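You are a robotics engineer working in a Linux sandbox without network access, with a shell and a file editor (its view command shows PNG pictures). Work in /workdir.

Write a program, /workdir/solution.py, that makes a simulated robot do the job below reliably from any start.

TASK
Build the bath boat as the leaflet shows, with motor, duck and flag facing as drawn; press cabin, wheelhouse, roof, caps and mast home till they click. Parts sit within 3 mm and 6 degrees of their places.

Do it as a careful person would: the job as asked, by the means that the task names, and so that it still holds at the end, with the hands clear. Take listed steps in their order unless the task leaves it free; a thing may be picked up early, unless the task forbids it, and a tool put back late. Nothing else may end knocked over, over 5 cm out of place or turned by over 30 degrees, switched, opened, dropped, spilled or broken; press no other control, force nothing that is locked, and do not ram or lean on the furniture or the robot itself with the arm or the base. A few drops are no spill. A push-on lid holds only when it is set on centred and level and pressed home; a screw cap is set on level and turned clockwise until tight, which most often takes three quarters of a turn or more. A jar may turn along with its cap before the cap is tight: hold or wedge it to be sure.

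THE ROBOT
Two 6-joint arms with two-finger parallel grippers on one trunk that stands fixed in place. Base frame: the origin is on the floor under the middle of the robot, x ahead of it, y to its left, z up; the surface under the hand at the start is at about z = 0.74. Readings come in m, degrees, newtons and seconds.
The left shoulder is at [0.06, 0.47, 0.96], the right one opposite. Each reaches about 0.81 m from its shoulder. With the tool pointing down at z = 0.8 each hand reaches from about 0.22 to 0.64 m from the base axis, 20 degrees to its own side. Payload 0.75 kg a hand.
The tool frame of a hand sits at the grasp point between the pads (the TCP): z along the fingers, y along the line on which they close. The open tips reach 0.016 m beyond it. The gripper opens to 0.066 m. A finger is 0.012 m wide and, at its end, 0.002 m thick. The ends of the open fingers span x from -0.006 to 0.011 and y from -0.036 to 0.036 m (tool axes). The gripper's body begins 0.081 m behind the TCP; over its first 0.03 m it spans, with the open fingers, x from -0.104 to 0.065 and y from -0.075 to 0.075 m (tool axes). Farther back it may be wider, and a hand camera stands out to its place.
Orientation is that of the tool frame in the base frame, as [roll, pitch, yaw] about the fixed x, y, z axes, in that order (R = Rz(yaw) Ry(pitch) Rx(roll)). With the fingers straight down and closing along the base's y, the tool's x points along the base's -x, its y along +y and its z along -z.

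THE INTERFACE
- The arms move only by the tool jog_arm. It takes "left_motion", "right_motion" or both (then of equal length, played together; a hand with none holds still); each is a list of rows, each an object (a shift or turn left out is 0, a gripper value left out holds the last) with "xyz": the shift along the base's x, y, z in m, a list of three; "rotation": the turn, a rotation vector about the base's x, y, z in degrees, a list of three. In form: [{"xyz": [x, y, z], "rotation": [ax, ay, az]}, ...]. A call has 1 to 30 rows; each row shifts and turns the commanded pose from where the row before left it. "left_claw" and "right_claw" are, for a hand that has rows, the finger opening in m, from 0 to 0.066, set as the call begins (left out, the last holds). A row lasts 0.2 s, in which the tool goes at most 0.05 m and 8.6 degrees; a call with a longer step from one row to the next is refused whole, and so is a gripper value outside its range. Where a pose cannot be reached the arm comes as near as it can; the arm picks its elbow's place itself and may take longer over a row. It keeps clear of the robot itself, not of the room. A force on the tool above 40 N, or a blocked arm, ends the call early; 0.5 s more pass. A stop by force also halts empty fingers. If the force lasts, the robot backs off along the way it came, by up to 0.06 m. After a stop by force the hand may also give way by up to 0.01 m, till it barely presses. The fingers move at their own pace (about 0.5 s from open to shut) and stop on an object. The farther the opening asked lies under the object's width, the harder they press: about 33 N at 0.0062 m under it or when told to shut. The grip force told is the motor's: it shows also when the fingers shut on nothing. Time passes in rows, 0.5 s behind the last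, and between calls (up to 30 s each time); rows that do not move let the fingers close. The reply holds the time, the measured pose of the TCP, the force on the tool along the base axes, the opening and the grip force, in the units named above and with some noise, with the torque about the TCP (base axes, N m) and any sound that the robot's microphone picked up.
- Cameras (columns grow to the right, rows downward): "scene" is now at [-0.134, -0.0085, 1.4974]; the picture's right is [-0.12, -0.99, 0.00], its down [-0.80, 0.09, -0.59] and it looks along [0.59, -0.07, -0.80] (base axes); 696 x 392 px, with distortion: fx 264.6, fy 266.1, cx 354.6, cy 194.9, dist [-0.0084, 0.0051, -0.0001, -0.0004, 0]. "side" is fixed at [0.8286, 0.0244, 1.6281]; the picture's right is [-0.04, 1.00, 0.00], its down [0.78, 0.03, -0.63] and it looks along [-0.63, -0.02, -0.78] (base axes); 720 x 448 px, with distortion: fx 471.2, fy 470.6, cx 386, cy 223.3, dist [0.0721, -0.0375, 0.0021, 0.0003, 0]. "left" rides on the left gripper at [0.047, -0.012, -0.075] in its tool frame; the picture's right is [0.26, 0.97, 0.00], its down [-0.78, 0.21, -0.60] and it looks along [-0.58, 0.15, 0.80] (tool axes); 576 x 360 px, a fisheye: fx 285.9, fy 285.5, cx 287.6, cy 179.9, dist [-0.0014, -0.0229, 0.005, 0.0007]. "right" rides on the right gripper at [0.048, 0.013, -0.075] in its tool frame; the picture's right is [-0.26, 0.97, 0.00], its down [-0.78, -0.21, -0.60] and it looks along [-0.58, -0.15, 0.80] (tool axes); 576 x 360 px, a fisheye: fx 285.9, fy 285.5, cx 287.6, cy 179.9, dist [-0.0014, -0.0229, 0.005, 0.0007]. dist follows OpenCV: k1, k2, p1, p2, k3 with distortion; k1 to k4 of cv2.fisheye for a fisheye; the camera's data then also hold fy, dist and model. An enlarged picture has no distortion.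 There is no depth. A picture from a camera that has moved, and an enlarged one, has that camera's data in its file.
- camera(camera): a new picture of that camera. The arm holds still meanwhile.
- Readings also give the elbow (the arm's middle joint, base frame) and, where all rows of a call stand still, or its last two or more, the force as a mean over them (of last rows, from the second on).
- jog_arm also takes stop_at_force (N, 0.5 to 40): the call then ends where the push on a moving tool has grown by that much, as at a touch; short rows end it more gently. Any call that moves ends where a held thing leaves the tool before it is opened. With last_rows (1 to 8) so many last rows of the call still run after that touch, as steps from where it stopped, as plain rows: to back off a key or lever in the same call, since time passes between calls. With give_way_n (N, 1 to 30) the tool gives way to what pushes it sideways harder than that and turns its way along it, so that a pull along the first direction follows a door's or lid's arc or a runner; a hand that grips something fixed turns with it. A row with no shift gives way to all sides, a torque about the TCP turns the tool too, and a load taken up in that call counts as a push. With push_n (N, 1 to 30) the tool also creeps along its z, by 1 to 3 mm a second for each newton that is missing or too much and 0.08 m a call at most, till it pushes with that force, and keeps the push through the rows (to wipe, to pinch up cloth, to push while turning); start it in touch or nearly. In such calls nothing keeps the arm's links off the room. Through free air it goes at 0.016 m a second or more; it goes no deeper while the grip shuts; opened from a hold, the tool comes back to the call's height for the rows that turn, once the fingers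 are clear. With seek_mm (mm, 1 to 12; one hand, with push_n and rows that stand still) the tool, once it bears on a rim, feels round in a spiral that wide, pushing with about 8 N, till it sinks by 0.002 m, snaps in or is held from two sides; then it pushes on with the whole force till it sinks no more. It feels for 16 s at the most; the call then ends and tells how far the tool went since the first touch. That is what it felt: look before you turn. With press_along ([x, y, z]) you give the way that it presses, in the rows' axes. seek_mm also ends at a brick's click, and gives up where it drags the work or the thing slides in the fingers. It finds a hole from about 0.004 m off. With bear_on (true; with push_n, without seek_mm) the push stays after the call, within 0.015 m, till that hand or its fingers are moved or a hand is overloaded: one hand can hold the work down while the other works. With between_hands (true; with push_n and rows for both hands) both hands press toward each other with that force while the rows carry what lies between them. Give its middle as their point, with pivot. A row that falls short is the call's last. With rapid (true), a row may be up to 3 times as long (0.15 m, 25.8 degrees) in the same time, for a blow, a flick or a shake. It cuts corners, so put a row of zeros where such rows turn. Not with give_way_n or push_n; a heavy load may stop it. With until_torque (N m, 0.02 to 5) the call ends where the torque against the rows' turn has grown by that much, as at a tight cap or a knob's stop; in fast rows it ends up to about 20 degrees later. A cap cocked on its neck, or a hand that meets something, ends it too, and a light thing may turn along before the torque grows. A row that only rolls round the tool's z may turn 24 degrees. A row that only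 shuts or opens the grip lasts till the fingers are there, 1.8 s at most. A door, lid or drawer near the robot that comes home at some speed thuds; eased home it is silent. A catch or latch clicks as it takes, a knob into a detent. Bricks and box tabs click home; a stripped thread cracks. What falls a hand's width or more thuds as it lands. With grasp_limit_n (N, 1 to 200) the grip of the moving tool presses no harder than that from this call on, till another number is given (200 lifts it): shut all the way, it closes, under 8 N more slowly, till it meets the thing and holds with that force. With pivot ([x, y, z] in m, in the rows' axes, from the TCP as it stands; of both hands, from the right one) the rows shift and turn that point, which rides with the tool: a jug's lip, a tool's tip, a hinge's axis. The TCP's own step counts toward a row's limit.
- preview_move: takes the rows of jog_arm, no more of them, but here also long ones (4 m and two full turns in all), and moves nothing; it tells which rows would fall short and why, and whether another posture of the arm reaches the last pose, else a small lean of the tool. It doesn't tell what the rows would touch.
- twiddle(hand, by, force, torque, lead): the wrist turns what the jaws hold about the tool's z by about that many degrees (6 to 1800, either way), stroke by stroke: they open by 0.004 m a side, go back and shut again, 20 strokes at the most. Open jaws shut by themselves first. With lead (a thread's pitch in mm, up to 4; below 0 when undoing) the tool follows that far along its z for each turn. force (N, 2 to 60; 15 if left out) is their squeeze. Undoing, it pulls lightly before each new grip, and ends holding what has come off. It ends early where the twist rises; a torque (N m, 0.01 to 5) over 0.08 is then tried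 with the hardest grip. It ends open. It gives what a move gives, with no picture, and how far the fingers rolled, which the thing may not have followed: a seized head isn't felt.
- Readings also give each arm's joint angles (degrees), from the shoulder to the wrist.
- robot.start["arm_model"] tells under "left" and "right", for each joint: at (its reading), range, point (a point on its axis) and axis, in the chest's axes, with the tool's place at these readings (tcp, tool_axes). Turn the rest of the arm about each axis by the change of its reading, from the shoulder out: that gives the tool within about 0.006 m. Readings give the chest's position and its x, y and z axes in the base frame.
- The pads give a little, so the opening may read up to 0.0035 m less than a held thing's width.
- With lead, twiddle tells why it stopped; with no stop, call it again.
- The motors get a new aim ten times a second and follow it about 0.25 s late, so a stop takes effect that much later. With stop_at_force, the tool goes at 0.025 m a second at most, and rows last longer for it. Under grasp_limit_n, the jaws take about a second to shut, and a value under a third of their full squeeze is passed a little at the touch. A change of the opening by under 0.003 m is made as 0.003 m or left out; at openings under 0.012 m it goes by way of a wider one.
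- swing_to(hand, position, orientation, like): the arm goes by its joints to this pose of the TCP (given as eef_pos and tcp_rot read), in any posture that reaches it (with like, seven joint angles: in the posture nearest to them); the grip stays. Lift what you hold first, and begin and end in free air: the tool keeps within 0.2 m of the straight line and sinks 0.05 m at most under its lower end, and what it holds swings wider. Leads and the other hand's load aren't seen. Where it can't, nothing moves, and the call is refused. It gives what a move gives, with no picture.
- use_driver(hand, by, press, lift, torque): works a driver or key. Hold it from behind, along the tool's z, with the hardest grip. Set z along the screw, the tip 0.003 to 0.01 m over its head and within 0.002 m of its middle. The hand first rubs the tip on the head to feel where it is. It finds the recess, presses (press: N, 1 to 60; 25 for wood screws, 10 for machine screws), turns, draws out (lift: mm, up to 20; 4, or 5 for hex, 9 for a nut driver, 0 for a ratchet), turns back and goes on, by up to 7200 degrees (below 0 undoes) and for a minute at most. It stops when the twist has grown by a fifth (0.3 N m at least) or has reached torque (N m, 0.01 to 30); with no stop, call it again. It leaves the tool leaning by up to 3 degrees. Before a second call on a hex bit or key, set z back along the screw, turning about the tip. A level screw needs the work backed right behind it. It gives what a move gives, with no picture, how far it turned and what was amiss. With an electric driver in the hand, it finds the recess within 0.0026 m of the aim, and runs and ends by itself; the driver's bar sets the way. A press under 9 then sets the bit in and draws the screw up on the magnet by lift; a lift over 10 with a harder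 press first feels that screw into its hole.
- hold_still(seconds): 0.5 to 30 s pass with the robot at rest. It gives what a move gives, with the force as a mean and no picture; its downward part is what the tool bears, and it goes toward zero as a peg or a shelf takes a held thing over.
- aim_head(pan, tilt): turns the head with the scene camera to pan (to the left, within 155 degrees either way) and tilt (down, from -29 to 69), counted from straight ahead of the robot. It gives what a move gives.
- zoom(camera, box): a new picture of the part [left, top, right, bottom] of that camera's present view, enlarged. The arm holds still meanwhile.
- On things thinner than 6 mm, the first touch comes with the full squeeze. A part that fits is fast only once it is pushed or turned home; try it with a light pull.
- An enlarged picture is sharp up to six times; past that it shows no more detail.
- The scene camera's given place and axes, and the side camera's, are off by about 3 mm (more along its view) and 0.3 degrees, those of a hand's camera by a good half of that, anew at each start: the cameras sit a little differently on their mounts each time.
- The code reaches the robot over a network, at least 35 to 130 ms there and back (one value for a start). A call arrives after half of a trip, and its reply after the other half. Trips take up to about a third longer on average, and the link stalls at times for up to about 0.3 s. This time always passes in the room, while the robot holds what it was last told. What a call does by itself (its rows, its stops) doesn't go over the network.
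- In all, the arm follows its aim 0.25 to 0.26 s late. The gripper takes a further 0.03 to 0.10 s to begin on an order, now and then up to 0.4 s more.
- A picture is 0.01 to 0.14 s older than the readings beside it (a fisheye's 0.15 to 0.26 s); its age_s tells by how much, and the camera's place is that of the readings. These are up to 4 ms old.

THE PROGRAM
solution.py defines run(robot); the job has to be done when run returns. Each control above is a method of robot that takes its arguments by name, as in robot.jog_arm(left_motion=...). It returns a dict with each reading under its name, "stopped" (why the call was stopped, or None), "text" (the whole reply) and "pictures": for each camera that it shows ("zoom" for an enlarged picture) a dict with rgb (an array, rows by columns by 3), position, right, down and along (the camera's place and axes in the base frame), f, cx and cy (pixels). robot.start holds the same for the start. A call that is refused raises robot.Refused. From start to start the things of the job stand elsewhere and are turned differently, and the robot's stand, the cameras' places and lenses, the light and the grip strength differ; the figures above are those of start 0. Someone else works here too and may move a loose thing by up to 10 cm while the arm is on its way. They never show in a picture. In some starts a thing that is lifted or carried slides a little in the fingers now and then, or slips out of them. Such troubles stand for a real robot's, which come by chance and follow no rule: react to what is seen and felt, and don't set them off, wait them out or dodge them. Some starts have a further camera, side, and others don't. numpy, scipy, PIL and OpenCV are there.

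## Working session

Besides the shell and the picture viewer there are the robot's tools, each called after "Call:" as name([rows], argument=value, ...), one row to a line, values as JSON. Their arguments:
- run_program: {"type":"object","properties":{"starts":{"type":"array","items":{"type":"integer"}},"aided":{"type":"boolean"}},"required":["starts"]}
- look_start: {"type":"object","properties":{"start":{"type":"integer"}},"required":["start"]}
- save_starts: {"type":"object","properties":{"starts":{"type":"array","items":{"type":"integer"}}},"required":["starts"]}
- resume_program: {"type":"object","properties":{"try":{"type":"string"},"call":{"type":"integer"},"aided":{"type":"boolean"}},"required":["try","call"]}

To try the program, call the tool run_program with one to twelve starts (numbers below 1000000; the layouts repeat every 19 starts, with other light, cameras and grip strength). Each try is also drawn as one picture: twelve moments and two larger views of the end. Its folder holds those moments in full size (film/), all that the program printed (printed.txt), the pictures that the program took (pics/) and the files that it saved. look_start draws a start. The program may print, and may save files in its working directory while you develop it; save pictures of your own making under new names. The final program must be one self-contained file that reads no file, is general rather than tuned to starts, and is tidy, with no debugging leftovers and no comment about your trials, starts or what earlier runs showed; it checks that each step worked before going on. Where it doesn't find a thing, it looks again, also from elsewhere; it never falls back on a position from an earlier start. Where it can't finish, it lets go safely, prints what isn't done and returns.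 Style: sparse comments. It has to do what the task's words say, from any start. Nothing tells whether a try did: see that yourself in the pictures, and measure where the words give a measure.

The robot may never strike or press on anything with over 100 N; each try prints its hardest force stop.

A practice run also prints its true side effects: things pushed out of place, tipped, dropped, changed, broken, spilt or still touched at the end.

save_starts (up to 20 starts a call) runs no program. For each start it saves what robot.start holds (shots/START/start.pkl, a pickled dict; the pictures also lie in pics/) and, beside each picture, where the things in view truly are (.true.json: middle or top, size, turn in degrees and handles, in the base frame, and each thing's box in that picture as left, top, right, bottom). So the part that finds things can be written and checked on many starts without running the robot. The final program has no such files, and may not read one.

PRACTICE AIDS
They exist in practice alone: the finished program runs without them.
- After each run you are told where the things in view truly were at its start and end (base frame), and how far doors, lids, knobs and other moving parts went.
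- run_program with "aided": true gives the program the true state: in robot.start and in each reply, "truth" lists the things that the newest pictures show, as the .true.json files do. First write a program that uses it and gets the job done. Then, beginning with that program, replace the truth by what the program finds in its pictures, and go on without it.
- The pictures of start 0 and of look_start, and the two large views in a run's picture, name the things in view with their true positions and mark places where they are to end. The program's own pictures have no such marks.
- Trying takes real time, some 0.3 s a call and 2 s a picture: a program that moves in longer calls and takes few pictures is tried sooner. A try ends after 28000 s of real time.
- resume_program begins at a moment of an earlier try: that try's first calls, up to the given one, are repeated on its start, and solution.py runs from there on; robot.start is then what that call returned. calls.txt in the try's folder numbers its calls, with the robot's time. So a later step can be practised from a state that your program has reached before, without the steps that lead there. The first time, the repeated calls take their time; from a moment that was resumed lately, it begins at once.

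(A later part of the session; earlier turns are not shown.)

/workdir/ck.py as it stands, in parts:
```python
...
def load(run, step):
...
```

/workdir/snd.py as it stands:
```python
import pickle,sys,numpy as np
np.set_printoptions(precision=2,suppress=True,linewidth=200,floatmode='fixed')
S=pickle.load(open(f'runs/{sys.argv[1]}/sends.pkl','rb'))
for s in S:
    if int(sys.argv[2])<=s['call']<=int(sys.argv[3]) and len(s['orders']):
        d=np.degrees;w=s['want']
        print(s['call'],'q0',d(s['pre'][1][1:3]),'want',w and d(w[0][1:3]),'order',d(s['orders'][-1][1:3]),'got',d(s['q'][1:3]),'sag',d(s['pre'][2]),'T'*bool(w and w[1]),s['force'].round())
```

```bash
cd /workdir && ls runs | tail -20; cat runs/029_start48/log.txt | head -60
```

```text
025_start0
026_start0
027_start0
027_start1
027_start2
028_start0
028_start1
028_start2
029_start43
029_start44
029_start45
029_start46
029_start47
029_start48
029_start49
029_start50
029_start51
029_start52
029_start53
029_start54
[1]   l go p[0.4017, 0.2502, 1.0777] off [1.0, 0.2, -2.3] [0.3, 0.2, 0.1] F [-10, 7, -7] w66.0  q [-33, 10, 74, 0, 97, -33]
[2]   l go p[0.2491, 0.4592, 1.085] off [-0.9, -0.8, 5.0] [-0.8, -0.5, -0.0] F [7, -1, 6] w66.0  q [-2, -32, 115, -1, 97, -3]
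[3]   r go p[0.3327, -0.1237, 1.0768] off [1.1, 1.6, -3.2] [-0.3, 0.2, 0.0] F [-8, -10, -6] w66.0  q [52, 18, 63, 0, 101, 52]
[4]   r go p[0.2471, -0.4595, 1.0873] off [-2.9, 0.5, 7.3] [1.1, -0.6, -0.1] F [6, 0, 5] w66.0  q [2, -33, 115, 1, 97, 2]
[21]   search hull True [0.462, 0.046, 0.763] tilt 0
[21]   search deck True [0.31, 0.365, 0.758] tilt 0
[21]   search paddle wheel True [0.507, 0.25, 0.775] tilt 90
[21]   search cabin True [0.384, 0.445, 0.776] tilt 90
[21]   search roof True [0.423, -0.405, 0.755] tilt 0
[21]   search motor True [0.52, 0.337, 0.764] tilt 1
[21]   search cap True [0.521, -0.277, 0.754] tilt 0
[21]   search cap True [0.38, -0.231, 0.754] tilt 0
[21]   search life ring True [0.438, -0.151, 0.749] tilt 22
[21]   search duck True [0.44, 0.238, 0.762] tilt 0
[21]   search mast True [0.398, -0.332, 0.755] tilt 91
[21]   search wheelhouse True [0.355, 0.24, 0.765] tilt 90
[21]   search funnel True [0.342, -0.323, 0.766] tilt 0
[21]   search funnel True [0.509, -0.43, 0.751] tilt 91
[21]   search ballast False [0.0, 0.0, 0.015] tilt 0
[22]   l go p[0.4005, 0.1071, 1.0116] off [-1.6, -0.8, -9.9] [0.6, 0.8, 0.0] F [-11, 12, -5] w66.0  q [-47, 30, 56, 0, 95, 13]
[23]   l go p[0.4002, 0.1098, 0.9207] off [-1.9, 1.9, -0.8] [0.4, 0.3, -0.1] F [2, -2, 4] w66.0  q [-47, 31, 72, 0, 78, 13]
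[24]   l grip 66.0 -> 66.0 F [1, -2, 4] 0.1
[24]   LOOK 1 l []
[25]     fit fingers      ok  e0.89 p1.7 n300 m0 [0.0, -0.0, -0.0] [0.1, 0.1, 0.0]
[25]     fit hull         ok  e0.65 p2.2 n300 m0 [0.2, -0.0, -0.2] [-0.1, -0.1, 0.0]
[25]     fit paddle wheel ok  e0.50 p1.9 n300 m0 [0.6, 0.5, -0.9] [-0.0, -0.0, 0.0]
[25]     fit duck         ok  e0.53 p1.6 n300 m0 [-0.1, -0.1, 0.4] [0.0, -0.1, -0.2]
[25]     fit board        ok  e0.45 p0.9 n300 m0 [-0.1, 0.1, 0.3] [0.1, -0.0, -0.0]
[25]     offsets [-0.05 -0.06 -0.1   0.47  1.94 -2.39] cam [0.8, -0.1, -0.3] [-0.1, -0.2, 0.1] cpu 0.6
[25]   search ballast False [0.0, 0.0, 0.015] tilt 0
[26]   l go p[0.5612, 0.2934, 0.9186] off [-0.1, -1.1, -3.1] [0.6, 1.8, -0.3] F [-17, 6, -2] w66.0  q [-19, 40, 56, 0, 84, 118]
[27]   l go p[0.5605, 0.2944, 0.8943] off [-0.8, -0.0, -4.1] [0.2, 0.5, 0.1] F [7, -2, 3] w66.0  q [-19, 40, 61, -1, 77, 118]
[28]   l grip 66.0 -> 66.0 F [6, -2, 3] 0.0
[28]   LOOK 2 l []
[29]     fit fingers      ok  e0.88 p1.8 n300 m0 [0.0, -0.0, -0.0] [0.1, -0.1, 0.0]
[29]     fit hull         ok  e0.65 p2.0 n300 m0 [-0.4, -0.7, -0.4] [-0.0, -0.0, 0.0]
[29]     fit paddle wheel ok  e0.56 p2.1 n300 m2 [-0.4, 0.2, 0.4] [0.9, 0.1, 0.1]
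[29]     fit motor        ok  e0.62 p2.4 n300 m0 [0.2, -0.0, 0.5] [0.0, 0.0, -0.0]
[29]     fit duck         ok  e0.48 p1.5 n205 m0 [-0.4, -0.3, -0.6] [-0.0, 0.0, -0.2]
[29]     fit board        ok  e0.56 p1.0 n300 m3 [1.3, 0.4, -0.3] [-0.2, -0.1, -0.1]
[29]     offsets [ 0.02  0.29 -0.97  0.59  2.38 -2.46] cam [0.9, -0.1, -0.4] [-0.0, -0.2, 0.1] cpu 0.5
[29]   search ballast False [0.0, 0.0, 0.015] tilt 0
[30]   l go p[0.564, 0.295, 0.9036] off [0.9, -0.2, 5.2] [0.2, -0.4, 0.1] F [-3, 1, -6] w66.0  q [-19, 40, 60, 0, 79, 118]
[31]   l go p[0.4393, 0.4848, 0.9013] off [-4.2, 0.5, 3.1] [-0.7, -1.8, -0.2] F [11, 0, -2] w66.0  q [3, 10, 110, -2, 57, 51]
[32]   l grip 66.0 -> 66.0 F [9, 0, -3] 0.0
[32]   LOOK 3 l []
[33]     fit fingers      ok  e0.85 p1.9 n300 m0 [-0.1, -0.0, 0.0] [-0.0, 0.1, -0.0]
[33]     fit cabin        ok  e0.78 p1.4 n300 m0 [-0.0, 0.1, 0.3] [0.0, 0.0, -0.0]
[33]     fit motor        ok  e0.48 p2.1 n297 m1 [-0.8, 1.0, 1.0] [0.2, 0.1, 0.0]
[33]     fit board        ok  e0.53 p0.9 n300 m0 [0.0, -0.0, -0.3] [0.0, 0.0, -0.1]
[33]     offsets [ 0.02  0.45 -1.15  0.58  2.51 -2.57] cam [1.0, -0.1, -0.3] [0.0, -0.3, 0.1] cpu 0.3
[33]   search ballast False [0.0, 0.0, 0.015] tilt 0
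[34]   l go p[0.3776, 0.3343, 0.9022] off [1.0, -0.4, 1.4] [1.4, -1.7, -0.2] F [10, -4, -3] w66.0  q [-24, 4, 117, 2, 56, -98]
[35]   l go p[0.375, 0.3346, 0.8984] off [-1.4, 0.0, -0.0] [0.4, 0.1, 0.1] F [-9, 3, -1] w66.0  q [-23, 5, 117, 0, 57, -96]
[36]   l grip 66.0 -> 66.0 F [-9, 3, -1] 0.1
[36]   LOOK 4 l []
[37]     fit fingers      ok  e0.84 p2.3 n300 m0 [0.1, -0.1, 0.0] [-0.0, -0.0, 0.0]
[37]     fit cabin        ok  e0.76 p1.5 n300 m1 [-0.0, -0.7, 0.6] [0.2, -0.0, -0.0]
[37]     fit deck         ok  e0.66 p2.2 n300 m0 [0.1, -0.1, 0.5] [-0.3, -0.4, 0.1]
[37]     fit motor        ok  e0.62 p2.4 n300 m0 [-0.2, -0.4, 0.1] [0.1, 0.0, 0.0]
```

```bash
cd /workdir && grep -n -E "PLAN|PICK|LOSE|TROUBLE|STEP|search|SETDOWN|LETGO" runs/029_start48/log.txt | sed -n 20,80p; cat moved.py
```

```text
130:[61] PICK hull
141:[66] STEP 0 motor call 66
143:[66] NOPLAN motor
153:[69] TROUBLE no way to take the motor to its place
155:[69] NOPLAN motor
163:[73] TROUBLE no way to take the motor to its place
165:[73] NOPLAN motor
171:[75] TROUBLE no way to take the motor to its place
173:[75] NOPLAN motor
182:[78] TROUBLE no way to take the motor to its place
184:[78] NOPLAN motor
190:[80] TROUBLE no way to take the motor to its place
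192:[80] NOPLAN motor
202:[83] TROUBLE no way to take the motor to its place
204:[83] NOPLAN motor
212:[86] TROUBLE no way to take the motor to its place
214:[86] NOPLAN motor
221:[88] TROUBLE no way to take the motor to its place
223:[88] NOPLAN motor
232:[90] TROUBLE no way to take the motor to its place
234:[90] NOPLAN motor
241:[93] TROUBLE no way to take the motor to its place
242:[93] TROUBLE the motor is not in place (no way to take the motor to its place)
243:[93] STEP 1 ballast call 93
245:[93] NOPLAN ballast
252:[96] TROUBLE no way to take the ballast to its place
254:[96] NOPLAN ballast
261:[99] TROUBLE no way to take the ballast to its place
263:[99] NOPLAN ballast
272:[101] TROUBLE no way to take the ballast to its place
274:[101] NOPLAN ballast
282:[106] TROUBLE no way to take the ballast to its place
284:[106] NOPLAN ballast
293:[111] TROUBLE no way to take the ballast to its place
295:[111] NOPLAN ballast
303:[115] TROUBLE no way to take the ballast to its place
305:[115] NOPLAN ballast
311:[117] TROUBLE no way to take the ballast to its place
313:[117] NOPLAN ballast
322:[122] TROUBLE no way to take the ballast to its place
324:[122] NOPLAN ballast
332:[126] TROUBLE no way to take the ballast to its place
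334:[126] NOPLAN ballast
344:[131] TROUBLE no way to take the ballast to its place
345:[131] TROUBLE the ballast is not in place (no way to take the ballast to its place)
346:[131] STEP 2 paddle wheel call 131
348:[131] NOPLAN paddle wheel
357:[134] TROUBLE no way to take the paddle wheel to its place
359:[134] NOPLAN paddle wheel
371:[137] TROUBLE no way to take the paddle wheel to its place
373:[137] NOPLAN paddle wheel
381:[141] TROUBLE no way to take the paddle wheel to its place
383:[141] NOPLAN paddle wheel
391:[144] TROUBLE no way to take the paddle wheel to its place
393:[144] NOPLAN paddle wheel
403:[148] TROUBLE no way to take the paddle wheel to its place
405:[148] NOPLAN paddle wheel
412:[150] TROUBLE no way to take the paddle wheel to its place
414:[150] NOPLAN paddle wheel
425:[153] TROUBLE no way to take the paddle wheel to its place
427:[153] NOPLAN paddle wheel
import pickle,glob,sys,numpy as np
for run in sorted(glob.glob(f'runs/{sys.argv[1]}_start*')):
    last={};heldsince={}
    for f in sorted(glob.glob(run+'/look*.pkl')):
        d=pickle.load(open(f,'rb'))
        if d['held'] is not None: heldsince[d['things'][d['held']][0]]=d['call']
        names=[u['name'] for u in d['truth'] or []]
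        for u in d['truth'] or []:
            n=u['name']
            if n in('boat funnel','funnel cap'): continue
            c=np.array(u['centre'])
            if n in last:
                c0,call0,yaw0=last[n]
                was=any(k.split()[-1] in n and v>=call0-12 for k,v in heldsince.items())
                if np.linalg.norm(c-c0)>.025 and abs(c[2]-c0[2])<.003 and not was: print(run[-7:],n,call0,d['call'],np.round(c0,3),np.round((c-c0)*1000),round(u['yaw']-yaw0))
            last[n]=(c,d['call'],u['yaw'])
```

View /workdir/runs/029_start48/film.png

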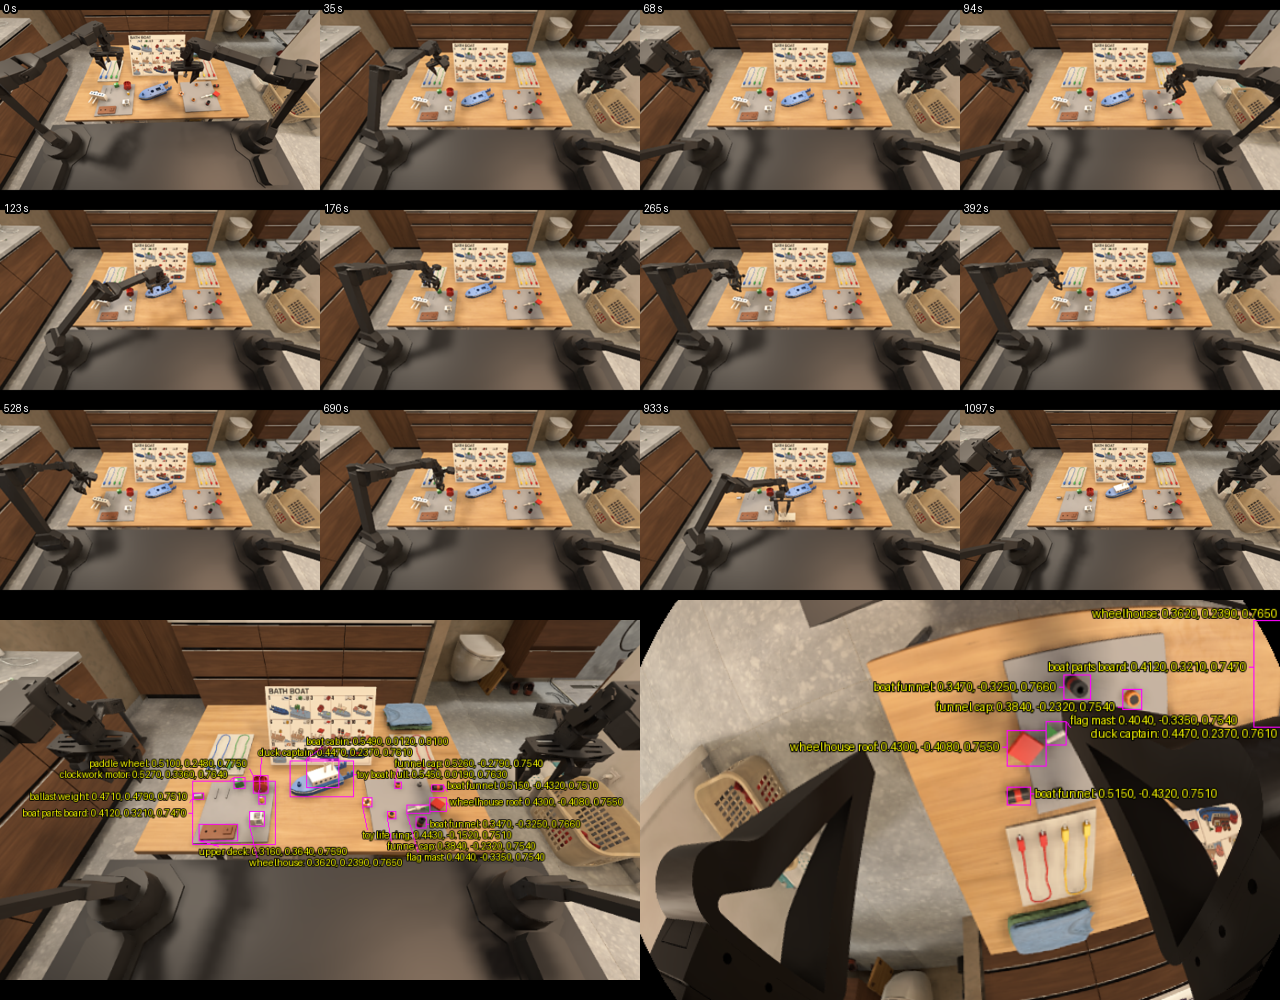

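```bash
cd /workdir && export OMP_NUM_THREADS=1 OPENBLAS_NUM_THREADS=1 && cat > sagr.py <<'E'
import pickle,glob,sys,numpy as np
np.set_printoptions(precision=1,suppress=True,linewidth=200,floatmode='fixed')
for f in sorted(glob.glob(f'runs/{sys.argv[1]}_start*/sends.pkl')):
    S=pickle.load(open(f,'rb'))
    s=np.degrees([x['pre'][2] for x in S]); q=np.degrees([x['q'] for x in S])
    print(f[5:16],'min',s.min(0),'max',s.max(0),'least elbow',q[:,2].min().round())
E
ls runs | cut -c1-3 | sort | uniq -c | tr '\n' ' '; echo; python sagr.py 020; python sagr.py 029; for r in 019 020 029; do python moved.py $r; done
```

```text
      1 002       4 003       4 004       2 005       1 006      10 007       9 008       2 009       2 010       1 011       2 012       1 013       1 014       1 015       4 016       4 017       1 018      12 019      12 020       1 021       1 022       1 023       1 024       1 025       1 026       3 027       3 028      12 029 
020_start31 min [-1.2 -2.2 -4.8 -1.9 -3.1 -4.1] max [1.1 1.6 2.3 3.1 2.7 2.3] least elbow 32.0
020_start32 min [-1.3 -2.5 -2.3 -5.0 -4.0 -3.0] max [0.8 2.0 2.4 2.5 1.1 5.5] least elbow 40.0
020_start33 min [-1.1 -3.2 -2.6 -1.8 -5.2 -3.8] max [0.8 1.2 4.5 3.0 1.4 1.9] least elbow 37.0
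020_start34 min [-0.9 -3.1 -2.3 -2.5 -4.6 -4.0] max [1.4 2.0 4.5 3.2 1.2 2.9] least elbow 38.0
020_start35 min [-0.9 -4.2 -2.0 -2.5 -5.9 -1.9] max [1.2 1.6 7.3 1.9 1.4 3.1] least elbow 27.0
020_start36 min [ 0.0 -0.3 -0.6 -0.0 -0.2 -0.0] max [0.0 0.0 0.2 0.2 0.4 0.0] least elbow 65.0
020_start37 min [-0.9 -2.5 -2.3 -4.5 -4.4 -2.3] max [1.4 2.1 2.8 2.0 1.4 5.3] least elbow 40.0
020_start38 min [-0.9 -2.6 -2.6 -3.5 -4.0 -2.3] max [0.8 1.4 2.9 2.4 1.7 3.7] least elbow 40.0
020_start39 min [-1.4 -3.3 -4.0 -4.2 -4.2 -3.0] max [1.1 1.7 4.9 2.3 2.2 4.1] least elbow 34.0
020_start40 min [-1.3 -4.2 -2.6 -3.5 -4.9 -4.4] max [0.9 1.6 5.8 4.0 1.6 3.7] least elbow 34.0
020_start41 min [-1.2 -2.7 -2.1 -3.0 -4.3 -3.7] max [1.5 1.1 4.4 3.0 1.6 3.5] least elbow 39.0
020_start42 min [ 0.0 -0.7  0.0 -0.6 -0.4  0.0] max [0.9 0.5 0.6 0.0 0.0 0.7] least elbow 62.0
029_start43 min [-1.0 -3.2 -3.2 -2.6 -4.0 -4.0] max [1.1 1.7 4.0 4.0 2.7 3.1] least elbow 35.0
029_start44 min [-0.9 -2.9 -3.3 -2.6 -3.5 -3.0] max [1.3 1.1 3.1 4.0 2.0 4.0] least elbow 39.0
029_start45 min [-0.9 -4.0 -2.1 -2.0 -4.0 -3.6] max [1.1 2.0 4.0 3.2 1.5 2.3] least elbow 31.0
029_start46 min [-1.6 -2.2 -2.8 -2.1 -4.0 -4.0] max [1.0 1.7 3.0 4.0 1.7 2.0] least elbow 40.0
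029_start47 min [-1.2 -2.3 -3.3 -2.9 -3.4 -3.7] max [0.9 1.3 2.4 2.8 2.2 3.4] least elbow 39.0
029_start48 min [-0.8 -2.7 -2.2 -4.0 -4.0 -1.3] max [0.8 4.0 3.0 1.4 4.0 4.0] least elbow 35.0
029_start49 min [-1.2 -3.6 -3.0 -2.3 -4.0 -4.0] max [0.9 1.2 4.0 4.0 2.0 2.5] least elbow 31.0
029_start50 min [-1.3 -2.2 -4.0 -2.6 -3.5 -4.0] max [1.7 2.0 2.1 3.5 2.6 2.8] least elbow 38.0
029_start51 min [-1.4 -2.9 -2.5 -4.0 -4.0 -2.3] max [1.2 2.0 3.8 2.3 1.2 4.0] least elbow 39.0
029_start52 min [-1.3 -4.0 -3.6 -1.8 -4.0 -4.0] max [1.0 1.6 4.0 3.2 2.1 2.1] least elbow 31.0
029_start53 min [-1.0 -3.8 -2.0 -2.1 -4.0 -4.0] max [1.4 1.9 4.0 4.0 1.1 2.6] least elbow 35.0
029_start54 min [-1.3 -4.0 -3.2 -3.2 -4.0 -2.7] max [1.3 2.0 4.0 2.1 1.8 4.0] least elbow 4.0
start20 yellow plug 1086 1179 [ 0.624 -0.367  0.754] [  0. -42.   0.] 0
start21 wheelhouse 341 348 [0.343 0.134 0.765] [13. 63.  0.] 3
start22 toy boat hull 57 62 [0.471 0.05  0.763] [-69. -17.   0.] -1
start22 red plug 919 1319 [ 0.562 -0.456  0.754] [ 1. 42.  0.] -1
start23 toy life ring 1436 1449 [ 0.369 -0.426  0.753] [-70. -22.   0.] 4
start24 toy life ring 1237 1248 [ 0.405 -0.397  0.753] [45. 80.  0.] 7
start25 clockwork motor 84 88 [0.525 0.245 0.756] [ -6. -62.   0.] -178
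start26 clockwork motor 83 87 [0.259 0.169 0.752] [-45. -45.   0.] -3
start26 green plug 22 141 [0.524 0.357 0.754] [ 0. 42.  0.] 0
start26 green plug 145 427 [0.524 0.399 0.754] [  0. -42.   0.] 0
start26 yellow plug 1200 1240 [ 0.524 -0.317  0.754] [  0. -42.   0.] 0
start27 clockwork motor 85 90 [0.36  0.215 0.752] [ 41. -55.   0.] -3
start28 green plug 95 263 [0.574 0.257 0.754] [ 0. 42.  0.] 0
start28 green plug 267 638 [0.574 0.299 0.754] [  0. -42.   0.] 0
start35 green plug 22 181 [0.524 0.207 0.754] [ 0. 42.  0.] 0
start35 green plug 185 400 [0.524 0.249 0.754] [  0. -42.   0.] 0
start35 yellow plug 43 664 [ 0.524 -0.467  0.754] [  0. -42.   0.] 0
start37 green plug 98 388 [0.524 0.307 0.754] [ 0. 42.  0.] 0
start37 green plug 392 407 [0.524 0.349 0.754] [  0. -42.   0.] 0
start39 yellow plug 639 727 [ 0.624 -0.367  0.754] [  0. -42.   0.] 0
start41 red plug 50 771 [ 0.562 -0.456  0.754] [ 1. 42.  0.] 0
start44 green plug 101 242 [0.574 0.357 0.754] [ 0. 42.  0.] 0
start44 upper deck 324 357 [0.281 0.4   0.759] [ 106. -135.    0.] -11
start45 green plug 29 235 [0.524 0.357 0.754] [ 0. 42.  0.] 0
start45 yellow plug 594 630 [ 0.524 -0.317  0.754] [  0. -42.   0.] 0
start46 yellow plug 49 712 [ 0.574 -0.267  0.754] [  0. -42.   0.] 0
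start47 green plug 89 222 [0.574 0.257 0.754] [ 0. 42.  0.] 0
start48 toy boat hull 61 66 [0.464 0.044 0.763] [ 80. -23.   0.] 0
start48 blue plug 96 99 [0.622 0.441 0.754] [ 0. 42.  0.] 0
start48 blue plug 101 106 [0.622 0.483 0.754] [  0. -42.   0.] 0
start48 blue plug 106 111 [0.622 0.441 0.754] [ 0. 42.  0.] 0
start48 blue plug 111 115 [0.622 0.483 0.754] [  0. -42.   0.] 0
start48 blue plug 115 117 [0.622 0.441 0.754] [ 0. 42.  0.] 0
start48 blue plug 122 126 [0.622 0.483 0.754] [  0. -42.   0.] 0
start48 blue plug 126 131 [0.622 0.441 0.754] [ 0. 42.  0.] 0
start52 red plug 48 568 [ 0.524 -0.543  0.754] [ 0. 42.  0.] 0
start53 upper deck 341 376 [0.231 0.423 0.759] [ 127. -121.    0.] 17
start54 green plug 25 163 [0.524 0.207 0.754] [ 0. 42.  0.] 0
start54 green plug 167 488 [0.524 0.249 0.754] [  0. -42.   0.] 0
start54 yellow plug 45 722 [ 0.524 -0.467  0.754] [  0. -42.   0.] 0
```

```bash
cd /workdir && python snd.py 029_start54 385 450 | cut -c1-200
```

```text
385 q0 [56.98 40.31] want [56.98 41.58] order [54.63 46.00] got [56.95 40.61] sag [-0.09 -3.68  4.00  0.31 -4.00  0.11] T [ 2.00 -3.00  5.00]
386 q0 [56.95 40.61] want [56.95 42.13] order [54.60 46.55] got [56.55 41.42] sag [-0.09 -3.68  4.00  0.31 -4.00  0.11] T [  8.00 -14.00  11.00]
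387 q0 [56.55 41.42] want None order [54.60 46.55] got [55.99 42.49] sag [-0.09 -3.68  4.00  0.31 -4.00  0.11]  [ 3.00 -4.00  7.00]
388 q0 [55.99 42.49] want [56.51 42.49] order [54.16 46.55] got [56.14 42.20] sag [-0.09 -3.68  4.00  0.31 -4.00  0.11] T [-6.00 10.00  1.00]
389 q0 [56.14 42.20] want None order [54.16 46.55] got [56.02 42.42] sag [-0.09 -3.68  4.00  0.31 -4.00  0.11]  [ 3.00 -4.00  4.00]
390 q0 [56.02 42.42] want [56.54 42.42] order [54.19 46.55] got [56.00 42.44] sag [-0.09 -3.68  4.00  0.31 -4.00  0.11] T [-4.00  5.00  1.00]
391 q0 [56.00 42.44] want [56.00 40.03] order [53.65 43.61] got [56.26 38.63] sag [-0.09 -3.68  4.00  0.31 -4.00  0.11]  [-10.00  17.00  -2.00]
392 q0 [56.26 38.63] want [56.26 40.72] order [53.65 45.14] got [56.13 40.41] sag [-0.03 -3.81  4.00  0.31 -4.00  0.16]  [  6.00 -11.00   2.00]
394 q0 [55.61 41.42] want [56.25 41.42] order [53.77 45.14] got [56.07 40.71] sag [-0.03 -3.81  4.00  0.44 -4.00  0.16]  [ 1.00 -2.00  1.00]
395 q0 [56.07 40.71] want [56.07 41.97] order [53.74 46.39] got [56.17 41.30] sag [-0.03 -3.65  4.00  0.41 -4.00  0.09]  [ 4.00 -7.00  2.00]
396 q0 [56.17 41.30] want [56.17 41.80] order [53.74 46.22] got [56.11 41.93] sag [-0.03 -3.65  4.00  0.54 -4.00 -0.05]  [-3.00  5.00  0.00]
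397 q0 [56.11 41.93] want [56.11 41.93] order [53.74 46.22] got [56.06 42.26] sag [-0.03 -3.65  3.89  0.58 -4.00 -0.00]  [-6.00 11.00 -1.00]
398 q0 [56.06 42.26] want [56.51 42.26] order [54.18 46.22] got [56.07 42.31] sag [-0.03 -3.65  3.72  0.44 -4.00 -0.00] T [ 0.00 -1.00  2.00]
399 q0 [56.07 42.31] want [56.62 42.31] order [54.29 46.22] got [56.12 42.23] sag [-0.03 -3.65  3.72  0.44 -4.00 -0.00] T [-7.00 11.00  1.00]
400 q0 [56.12 42.23] want [56.90 42.23] order [54.58 46.22] got [56.06 42.37] sag [-0.03 -3.65  3.72  0.44 -4.00 -0.00] T [-3.00  5.00  4.00]
401 q0 [56.06 42.37] want None order [54.58 46.22] got [56.16 42.13] sag [-0.03 -3.65  3.72  0.44 -4.00 -0.00]  [ 1.00 -2.00  5.00]
402 q0 [56.16 42.13] want [56.16 43.18] order [53.84 47.31] got [56.09 42.31] sag [-0.03 -3.65  3.72  0.44 -4.00 -0.00] T [  6.00 -11.00   7.00]
403 q0 [56.09 42.31] want None order [53.84 47.31] got [55.49 43.77] sag [-0.03 -3.65  3.72  0.44 -4.00 -0.00]  [-2.00  4.00  1.00]
404 q0 [55.49 43.77] want [55.87 43.77] order [53.54 47.31] got [55.62 43.36] sag [-0.03 -3.65  3.72  0.44 -4.00 -0.00] T [-2.00  4.00  1.00]
405 q0 [55.62 43.36] want [56.36 39.39] order [54.03 42.68] got [55.78 38.65] sag [-0.03 -3.65  3.72  0.44 -4.00 -0.00]  [-11.00  20.00  -1.00]
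406 q0 [55.78 38.65] want [56.15 40.93] order [54.32 45.35] got [55.91 40.77] sag [-0.03 -3.16  4.00  0.36 -4.00  0.15]  [ 2.00 -4.00  4.00]
408 q0 [55.48 41.62] want [60.86 32.44] order [59.25 36.02] got [62.12 29.96] sag [-0.03 -2.95  4.00  0.40 -4.00 -0.04]  [-11.00  21.00  -1.00]
409 q0 [62.12 29.96] want [62.20 29.96] order [59.55 34.38] got [62.69 28.52] sag [-0.03 -4.00  4.00  0.11 -4.00  0.43]  [-3.00  5.00 -0.00]
410 q0 [62.69 28.52] want [62.93 28.52] order [60.28 32.94] got [63.34 26.41] sag [ 0.14 -4.00  4.00  0.08 -4.00  0.40]  [ 3.00 -6.00  3.00]
411 q0 [63.34 26.41] want [63.99 26.41] order [61.34 30.83] got [64.23 24.36] sag [ 0.11 -4.00  4.00  0.23 -4.00  0.25]  [ 0.00 -1.00  3.00]
412 q0 [64.23 24.36] want [64.23 27.33] order [61.34 31.75] got [65.69 24.88] sag [ 0.11 -4.00  4.00  0.36 -4.00  0.22] T [  8.00 -14.00   0.00]
414 q0 [65.79 23.64] want [65.79 22.11] order [61.34 25.69] got [67.88 12.21] sag [ 0.11 -4.00  4.00  0.25 -4.00  0.26]  [-2.00  2.00  2.00]
416 q0 [67.85 12.24] want [67.85 12.24] order [67.85 12.24] got [67.87 12.20] sag [0.00 0.00 0.00 0.00 0.00 0.00]  [-1.00  2.00  2.00]
417 q0 [67.87 12.20] want [67.87 11.12] order [67.85 10.70] got [67.87 11.96] sag [0.00 0.00 0.00 0.00 0.00 0.00]  [-1.00  1.00  0.00]
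418 q0 [67.87 11.96] want [67.87  8.63] order [67.85  7.50] got [67.90 11.76] sag [ 0.00  0.00 -0.71  0.00  0.32 -0.01]  [ 0.00 -1.00 -4.00]
420 q0 [61.45 12.70] want [61.45 12.70] order [61.45 12.70] got [61.47 12.58] sag [0.00 0.00 0.00 0.00 0.00 0.00]  [ 2.00 -3.00 -4.00]
421 q0 [61.47 12.58] want [61.47 11.45] order [61.45 11.03] got [60.02 12.43] sag [0.00 0.00 0.00 0.00 0.00 0.00]  [-0.00  0.00 -3.00]
422 q0 [60.02 12.43] want [60.08 11.43] order [61.39 10.18] got [59.49 12.18] sag [ 0.00  0.00 -0.83  0.00 -0.10  0.43]  [-0.00  0.00 -2.00]
424 q0 [57.48 12.07] want [57.48 12.07] order [57.48 12.07] got [57.41 12.08] sag [0.00 0.00 0.00 0.00 0.00 0.00]  [ 2.00 -2.00 -5.00]
425 q0 [57.41 12.08] want [57.41 10.96] order [57.48 10.54] got [57.05 12.01] sag [0.00 0.00 0.00 0.00 0.00 0.00]  [ 1.00 -2.00 -5.00]
426 q0 [57.05 12.01] want [57.05  9.06] order [57.47  7.75] got [55.67 11.77] sag [ 0.00  0.00 -0.90  0.00  0.36 -0.00]  [ 1.00 -1.00 -5.00]
428 q0 [53.18 11.91] want [53.18 11.91] order [53.18 11.91] got [53.15 11.81] sag [0.00 0.00 0.00 0.00 0.00 0.00]  [ 1.00 -2.00 -5.00]
429 q0 [53.15 11.81] want [53.15 10.71] order [53.18 10.29] got [52.54 11.48] sag [0.00 0.00 0.00 0.00 0.00 0.00]  [ 1.00 -2.00 -5.00]
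430 q0 [52.54 11.48] want [52.54  9.31] order [53.17  8.23] got [51.40 11.00] sag [ 0.00  0.00 -0.66  0.00  0.35 -0.04]  [ 1.00 -2.00 -4.00]
432 q0 [48.03 11.09] want [48.03 11.09] order [48.03 11.09] got [48.00 11.12] sag [0.00 0.00 0.00 0.00 0.00 0.00]  [ 1.00 -2.00 -4.00]
433 q0 [48.00 11.12] want [48.00 10.06] order [48.03  9.64] got [47.26 11.44] sag [0.00 0.00 0.00 0.00 0.00 0.00]  [ 1.00 -2.00 -4.00]
434 q0 [47.26 11.44] want [47.26  8.98] order [48.02  7.39] got [45.66  9.50] sag [ 0.00  0.00 -1.17  0.00  0.21  0.28]  [ 1.00 -1.00 -1.00]
436 q0 [28.93  3.25] want [28.93  3.25] order [28.93  3.25] got [28.56  5.23] sag [0.00 0.00 0.00 0.00 0.00 0.00]  [-4.00  1.00 -9.00]
437 q0 [28.56  5.23] want [28.56  4.48] order [28.93  4.06] got [28.90  3.70] sag [0.00 0.00 0.00 0.00 0.00 0.00]  [ 2.00 -0.00  6.00]
438 q0 [28.90  3.70] want [23.74 11.17] order [22.79 12.25] got [26.16  7.41] sag [ 0.00  0.00  0.66 -0.15 -0.21  0.00]  [ 4.00 -1.00  0.00]
440 q0 [26.24  4.11] want [26.24  4.11] order [26.24  4.11] got [26.37  3.90] sag [0.00 0.00 0.00 0.00 0.00 0.00]  [-4.00  1.00 -8.00]
441 q0 [26.37  3.90] want [26.37  3.23] order [26.24  2.81] got [26.54  4.38] sag [0.00 0.00 0.00 0.00 0.00 0.00]  [-1.00 -0.00 -7.00]
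442 q0 [26.54  4.38] want [20.98 11.26] order [20.06 10.70] got [21.61  9.52] sag [ 0.00  0.00 -0.98  0.31  0.52  0.00]  [ 3.00  0.00 -1.00]
443 q0 [21.61  9.52] want [-26.71  92.35] order [-27.95  93.27] got [-28.01  92.21] sag [ 0.11 -0.54  0.50  0.31 -0.47 -0.02]  [ 6.00 -1.00  8.00]
444 q0 [-28.01  92.21] want [-31.64 115.55] order [-31.80 116.59] got [-32.58 116.19] sag [ 0.12  0.55  0.62 -0.16 -0.69  0.11]  [7.00 0.00 5.00]
```

```bash
cd /workdir && cat twins.py; for r in 019 020 029; do grep -H -B3 -A3 "turn_to mast" runs/${r}_start*/log.txt | grep -E "turn_to mast|= mast|LOOK" | cut -c6-190; done; sed -n 1,146p src/f_find.py | grep -n -A22 "def best_of"
```

```text
import glob,sys,re,pickle,numpy as np
for run in sorted(sum((glob.glob(f'runs/{r}_start*') for r in sys.argv[1:]),[])):
    L=open(run+'/log.txt').read().split('\n');n=0
    for i,l in enumerate(L):
        m=re.search(r'LOOK (\d+)',l)
        if m:n=int(m[1])
        m=re.search(r'turn_to (.*?) \[.*?\] \[(.*?)\]',l)
        if m and run[-2:]!='53':
            d=pickle.load(open(f'{run}/look{n:03d}.pkl','rb'))
            held=d['held'] is not None and d['things'][d['held']][0]==m[1]
            if not held and '-a' not in sys.argv: continue
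            res=next((x for x in L[i:i+25] if f'= {m[1]} at' in x),'')
            print(run[-11:],n,m[1],'held'*held,[round(float(x)) for x in m[2].split(',')],re.sub(r'.*(ok|BAD) +(e\S+ p\S+).*',r'\1 \2',L[i-1]),'->',re.sub(r'.*(ok|BAD) +(e\S+ p\S+).*',r'\1 \2',L[i+1]),re.sub(r'.* (yaw \S+ tilt \S+).* true \[.*\]',r'\1 true',res))
019_start20/log.txt-[707]   LOOK 105 r ['duck']
019_start20/log.txt:[708]     turn_to mast [-2.0, 3.1, 2.2] [36.4, 19.0, -3.9]
019_start20/log.txt-[1681]   LOOK 255 r ['mast']
019_start20/log.txt:[1682]     turn_to mast [-0.1, -0.5, 0.6] [-34.0, -16.1, 0.7]
019_start20/log.txt-[1682]     = mast at [0.4579, -0.3407, 0.7543] yaw 116.5 tilt 90.5 sd [0.3, 0.3, 0.6] [1.4, 0.6, 0.3] true [0.459, -0.34, 0.754] 117.0 90
019_start22/log.txt-[1668]   LOOK 265 r ['mast']
019_start22/log.txt:[1669]     turn_to mast [0.1, -0.1, -0.3] [27.0, 10.6, 0.2]
019_start22/log.txt-[1669]     = mast at [0.4112, -0.2757, 0.7548] yaw 112.0 tilt 90.0 sd [0.3, 0.3, 0.5] [1.1, 0.4, 0.3] true [0.41, -0.273, 0.754] 112.0 90
020_start41/log.txt-[872]   LOOK 134 r ['mast']
020_start41/log.txt:[873]     turn_to mast [0.1, -0.0, -0.1] [37.6, 14.4, -0.4]
020_start41/log.txt-[873]     = mast at [0.4017, -0.2645, 0.7551] yaw 110.8 tilt 90.7 sd [0.4, 0.3, 0.5] [1.1, 0.4, 0.3] true [0.401, -0.268, 0.754] 111.0 90
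029_start52/log.txt-[47]   LOOK 7 r []
029_start52/log.txt:[48]     turn_to mast [0.9, -0.1, -2.1] [13.3, 39.8, 1.8]
029_start52/log.txt-[567]   LOOK 90 r ['funnel']
029_start52/log.txt:[568]     turn_to mast [0.2, 4.3, -4.0] [-12.6, -47.4, 0.2]
029_start53/log.txt-[838]   LOOK 130 r ['cap', 'hull', 'cabin']
029_start53/log.txt:[839]     turn_to mast [-0.4, -1.7, -1.6] [-4.5, -80.3, 1.2]
029_start53/log.txt-[849]   LOOK 131 r ['cap', 'hull', 'cabin']
029_start53/log.txt:[850]     turn_to mast [4.0, 9.4, 25.9] [23.4, -4.5, -2.4]
029_start53/log.txt-[897]   LOOK 139 r ['mast']
029_start53/log.txt:[898]     turn_to mast [-1.0, 1.9, -0.7] [10.4, 48.8, -6.2]
029_start53/log.txt-[898]     = mast at [0.2402, -0.1564, 0.7564] yaw -2.7 tilt 89.9 sd [0.3, 0.3, 0.8] [0.6, 1.6, 0.3] true [0.237, -0.158, 0.754] -2.0 90
029_start53/log.txt-[991]   LOOK 153 r ['mast', 'hull']
029_start53/log.txt:[992]     turn_to mast [-0.0, 0.1, 0.2] [0.2, 0.5, -40.0]
029_start53/log.txt-[992]     = mast at [0.4092, -0.0303, 0.8588] yaw -70.0 tilt 0.6 sd [1.5, 1.5, 1.6] [4.0, 4.0, 8.0] true [0.398, -0.036, 0.857] -30.0 0
029_start53/log.txt-[1002]   LOOK 156 r ['mast', 'hull']
029_start53/log.txt:[1003]     turn_to mast [-0.2, 0.2, 0.5] [-0.7, 0.4, 42.1]
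029_start53/log.txt-[1003]     = mast at [0.3995, -0.0441, 0.8373] yaw 10.4 tilt 1.0 sd [0.3, 0.2, 0.5] [0.3, 0.3, 0.4] true [0.394, -0.046, 0.837] 10.0 0
029_start53/log.txt-[1007]   LOOK 157 r ['mast', 'hull']
029_start53/log.txt:[1008]     turn_to mast [0.0, 0.0, 0.4] [-0.3, 1.1, -42.7]
029_start53/log.txt-[1008]     = mast at [0.4084, -0.0305, 0.8612] yaw -73.8 tilt 1.6 sd [0.3, 0.3, 0.5] [0.3, 0.3, 1.1] true [0.396, -0.037, 0.86] -29.0 1
029_start53/log.txt-[1015]   LOOK 159 r ['mast', 'hull']
029_start53/log.txt:[1016]     turn_to mast [-0.2, 0.0, -0.0] [-0.9, 0.1, 45.3]
029_start53/log.txt-[1016]     = mast at [0.3998, -0.0454, 0.8435] yaw 14.6 tilt 0.8 sd [0.3, 0.2, 0.5] [0.3, 0.3, 0.4] true [0.394, -0.048, 0.843] 15.0 0
029_start53/log.txt-[1020]   LOOK 160 r ['mast', 'hull']
029_start53/log.txt:[1021]     turn_to mast [0.0, 0.0, 0.3] [-0.1, 0.9, -42.1]
029_start53/log.txt-[1021]     = mast at [0.4098, -0.0294, 0.8636] yaw -71.9 tilt 1.4 sd [0.3, 0.3, 0.5] [0.3, 0.3, 1.0] true [0.398, -0.036, 0.862] -30.0 1
029_start53/log.txt:[1050]     turn_to mast [0.1, 0.1, 1.0] [0.0, 0.0, 43.5]
029_start53/log.txt-[1050]     = mast at [0.4004, -0.0445, 0.817] yaw 13.0 tilt 0.4 sd [0.4, 0.3, 0.7] [0.3, 0.4, 0.4] true [0.394, -0.047, 0.816] 12.0 0
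029_start54/log.txt-[887]   LOOK 129 r ['mast', 'hull']
029_start54/log.txt:[888]     turn_to mast [0.0, 0.0, -0.4] [0.1, -0.5, -41.1]
029_start54/log.txt-[888]     = mast at [0.407, -0.0367, 0.8599] yaw -43.9 tilt 0.6 sd [1.5, 1.5, 1.6] [4.0, 4.0, 8.0] true [0.404, -0.041, 0.861] -2.0 1
029_start54/log.txt-[898]   LOOK 132 r ['mast', 'hull']
029_start54/log.txt:[899]     turn_to mast [-0.1, -0.0, 0.3] [0.4, 0.6, 43.6]
029_start54/log.txt-[899]     = mast at [0.4054, -0.0516, 0.8353] yaw 39.3 tilt 0.9 sd [0.3, 0.2, 0.5] [0.3, 0.3, 0.4] true [0.405, -0.049, 0.835] 40.0 2
73:def best_of(view, fit, rivals, doubt, margin=0.0):
74-    """The fit, or that of a rival pose if the picture clearly prefers it."""
75-    fits = [fit] + [Fit(view, [(fit.start[0][0], T)], doubt, fit.others, 6) for T in rivals]
76-    return max(fits, key=lambda f: f.edges + 0.6 * f.paint + margin * (f is fit))
77-
78-
79-def fit_near(view, kind, place, others):
80-    """The best fit of a kind, lying in any way, round a place."""
81-    shape = kind.shape
82-    radius = shape.radius * view.f / view.project(place)[1]
83-    hiding = [(s, T) for s, T in others if s is STAND or s in FINGERS.values()
84-              or (s not in FLAT and norm(middle(s, T) - place) < s.radius + 1.5 * shape.radius + 0.02)]
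85-    if shape in FLAT:
86-        hiding.append((BACKDROP, np.eye(4)))
87-    small = view.reduced(radius / (45 if shape.radius > 0.1 else 32 if shape.radius > 0.04 else 20))
88-    guesses = sorted((best_shift(small, [(shape, T)], hiding, 19) for T in lying_poses(kind, place, others)), key=lambda g: -g[0])
89-    doubt = doubts(20, 6, 0.6, 15) if shape.radius > 0.1 else doubts(20, 2, 15, 15)
90-
91-    def fitted(T, reach, count):
92-        return Fit(view, [(shape, grounded(view, shape, T, others))], doubt, hiding, reach, count=count)
93-
94-    fit = max((fitted(bodies[0][1], 3 * view.f / small.f + 3, 200) for _, bodies in guesses[:6]), key=lambda f: f.score)
95-    if fit.edges > 0.25:
```

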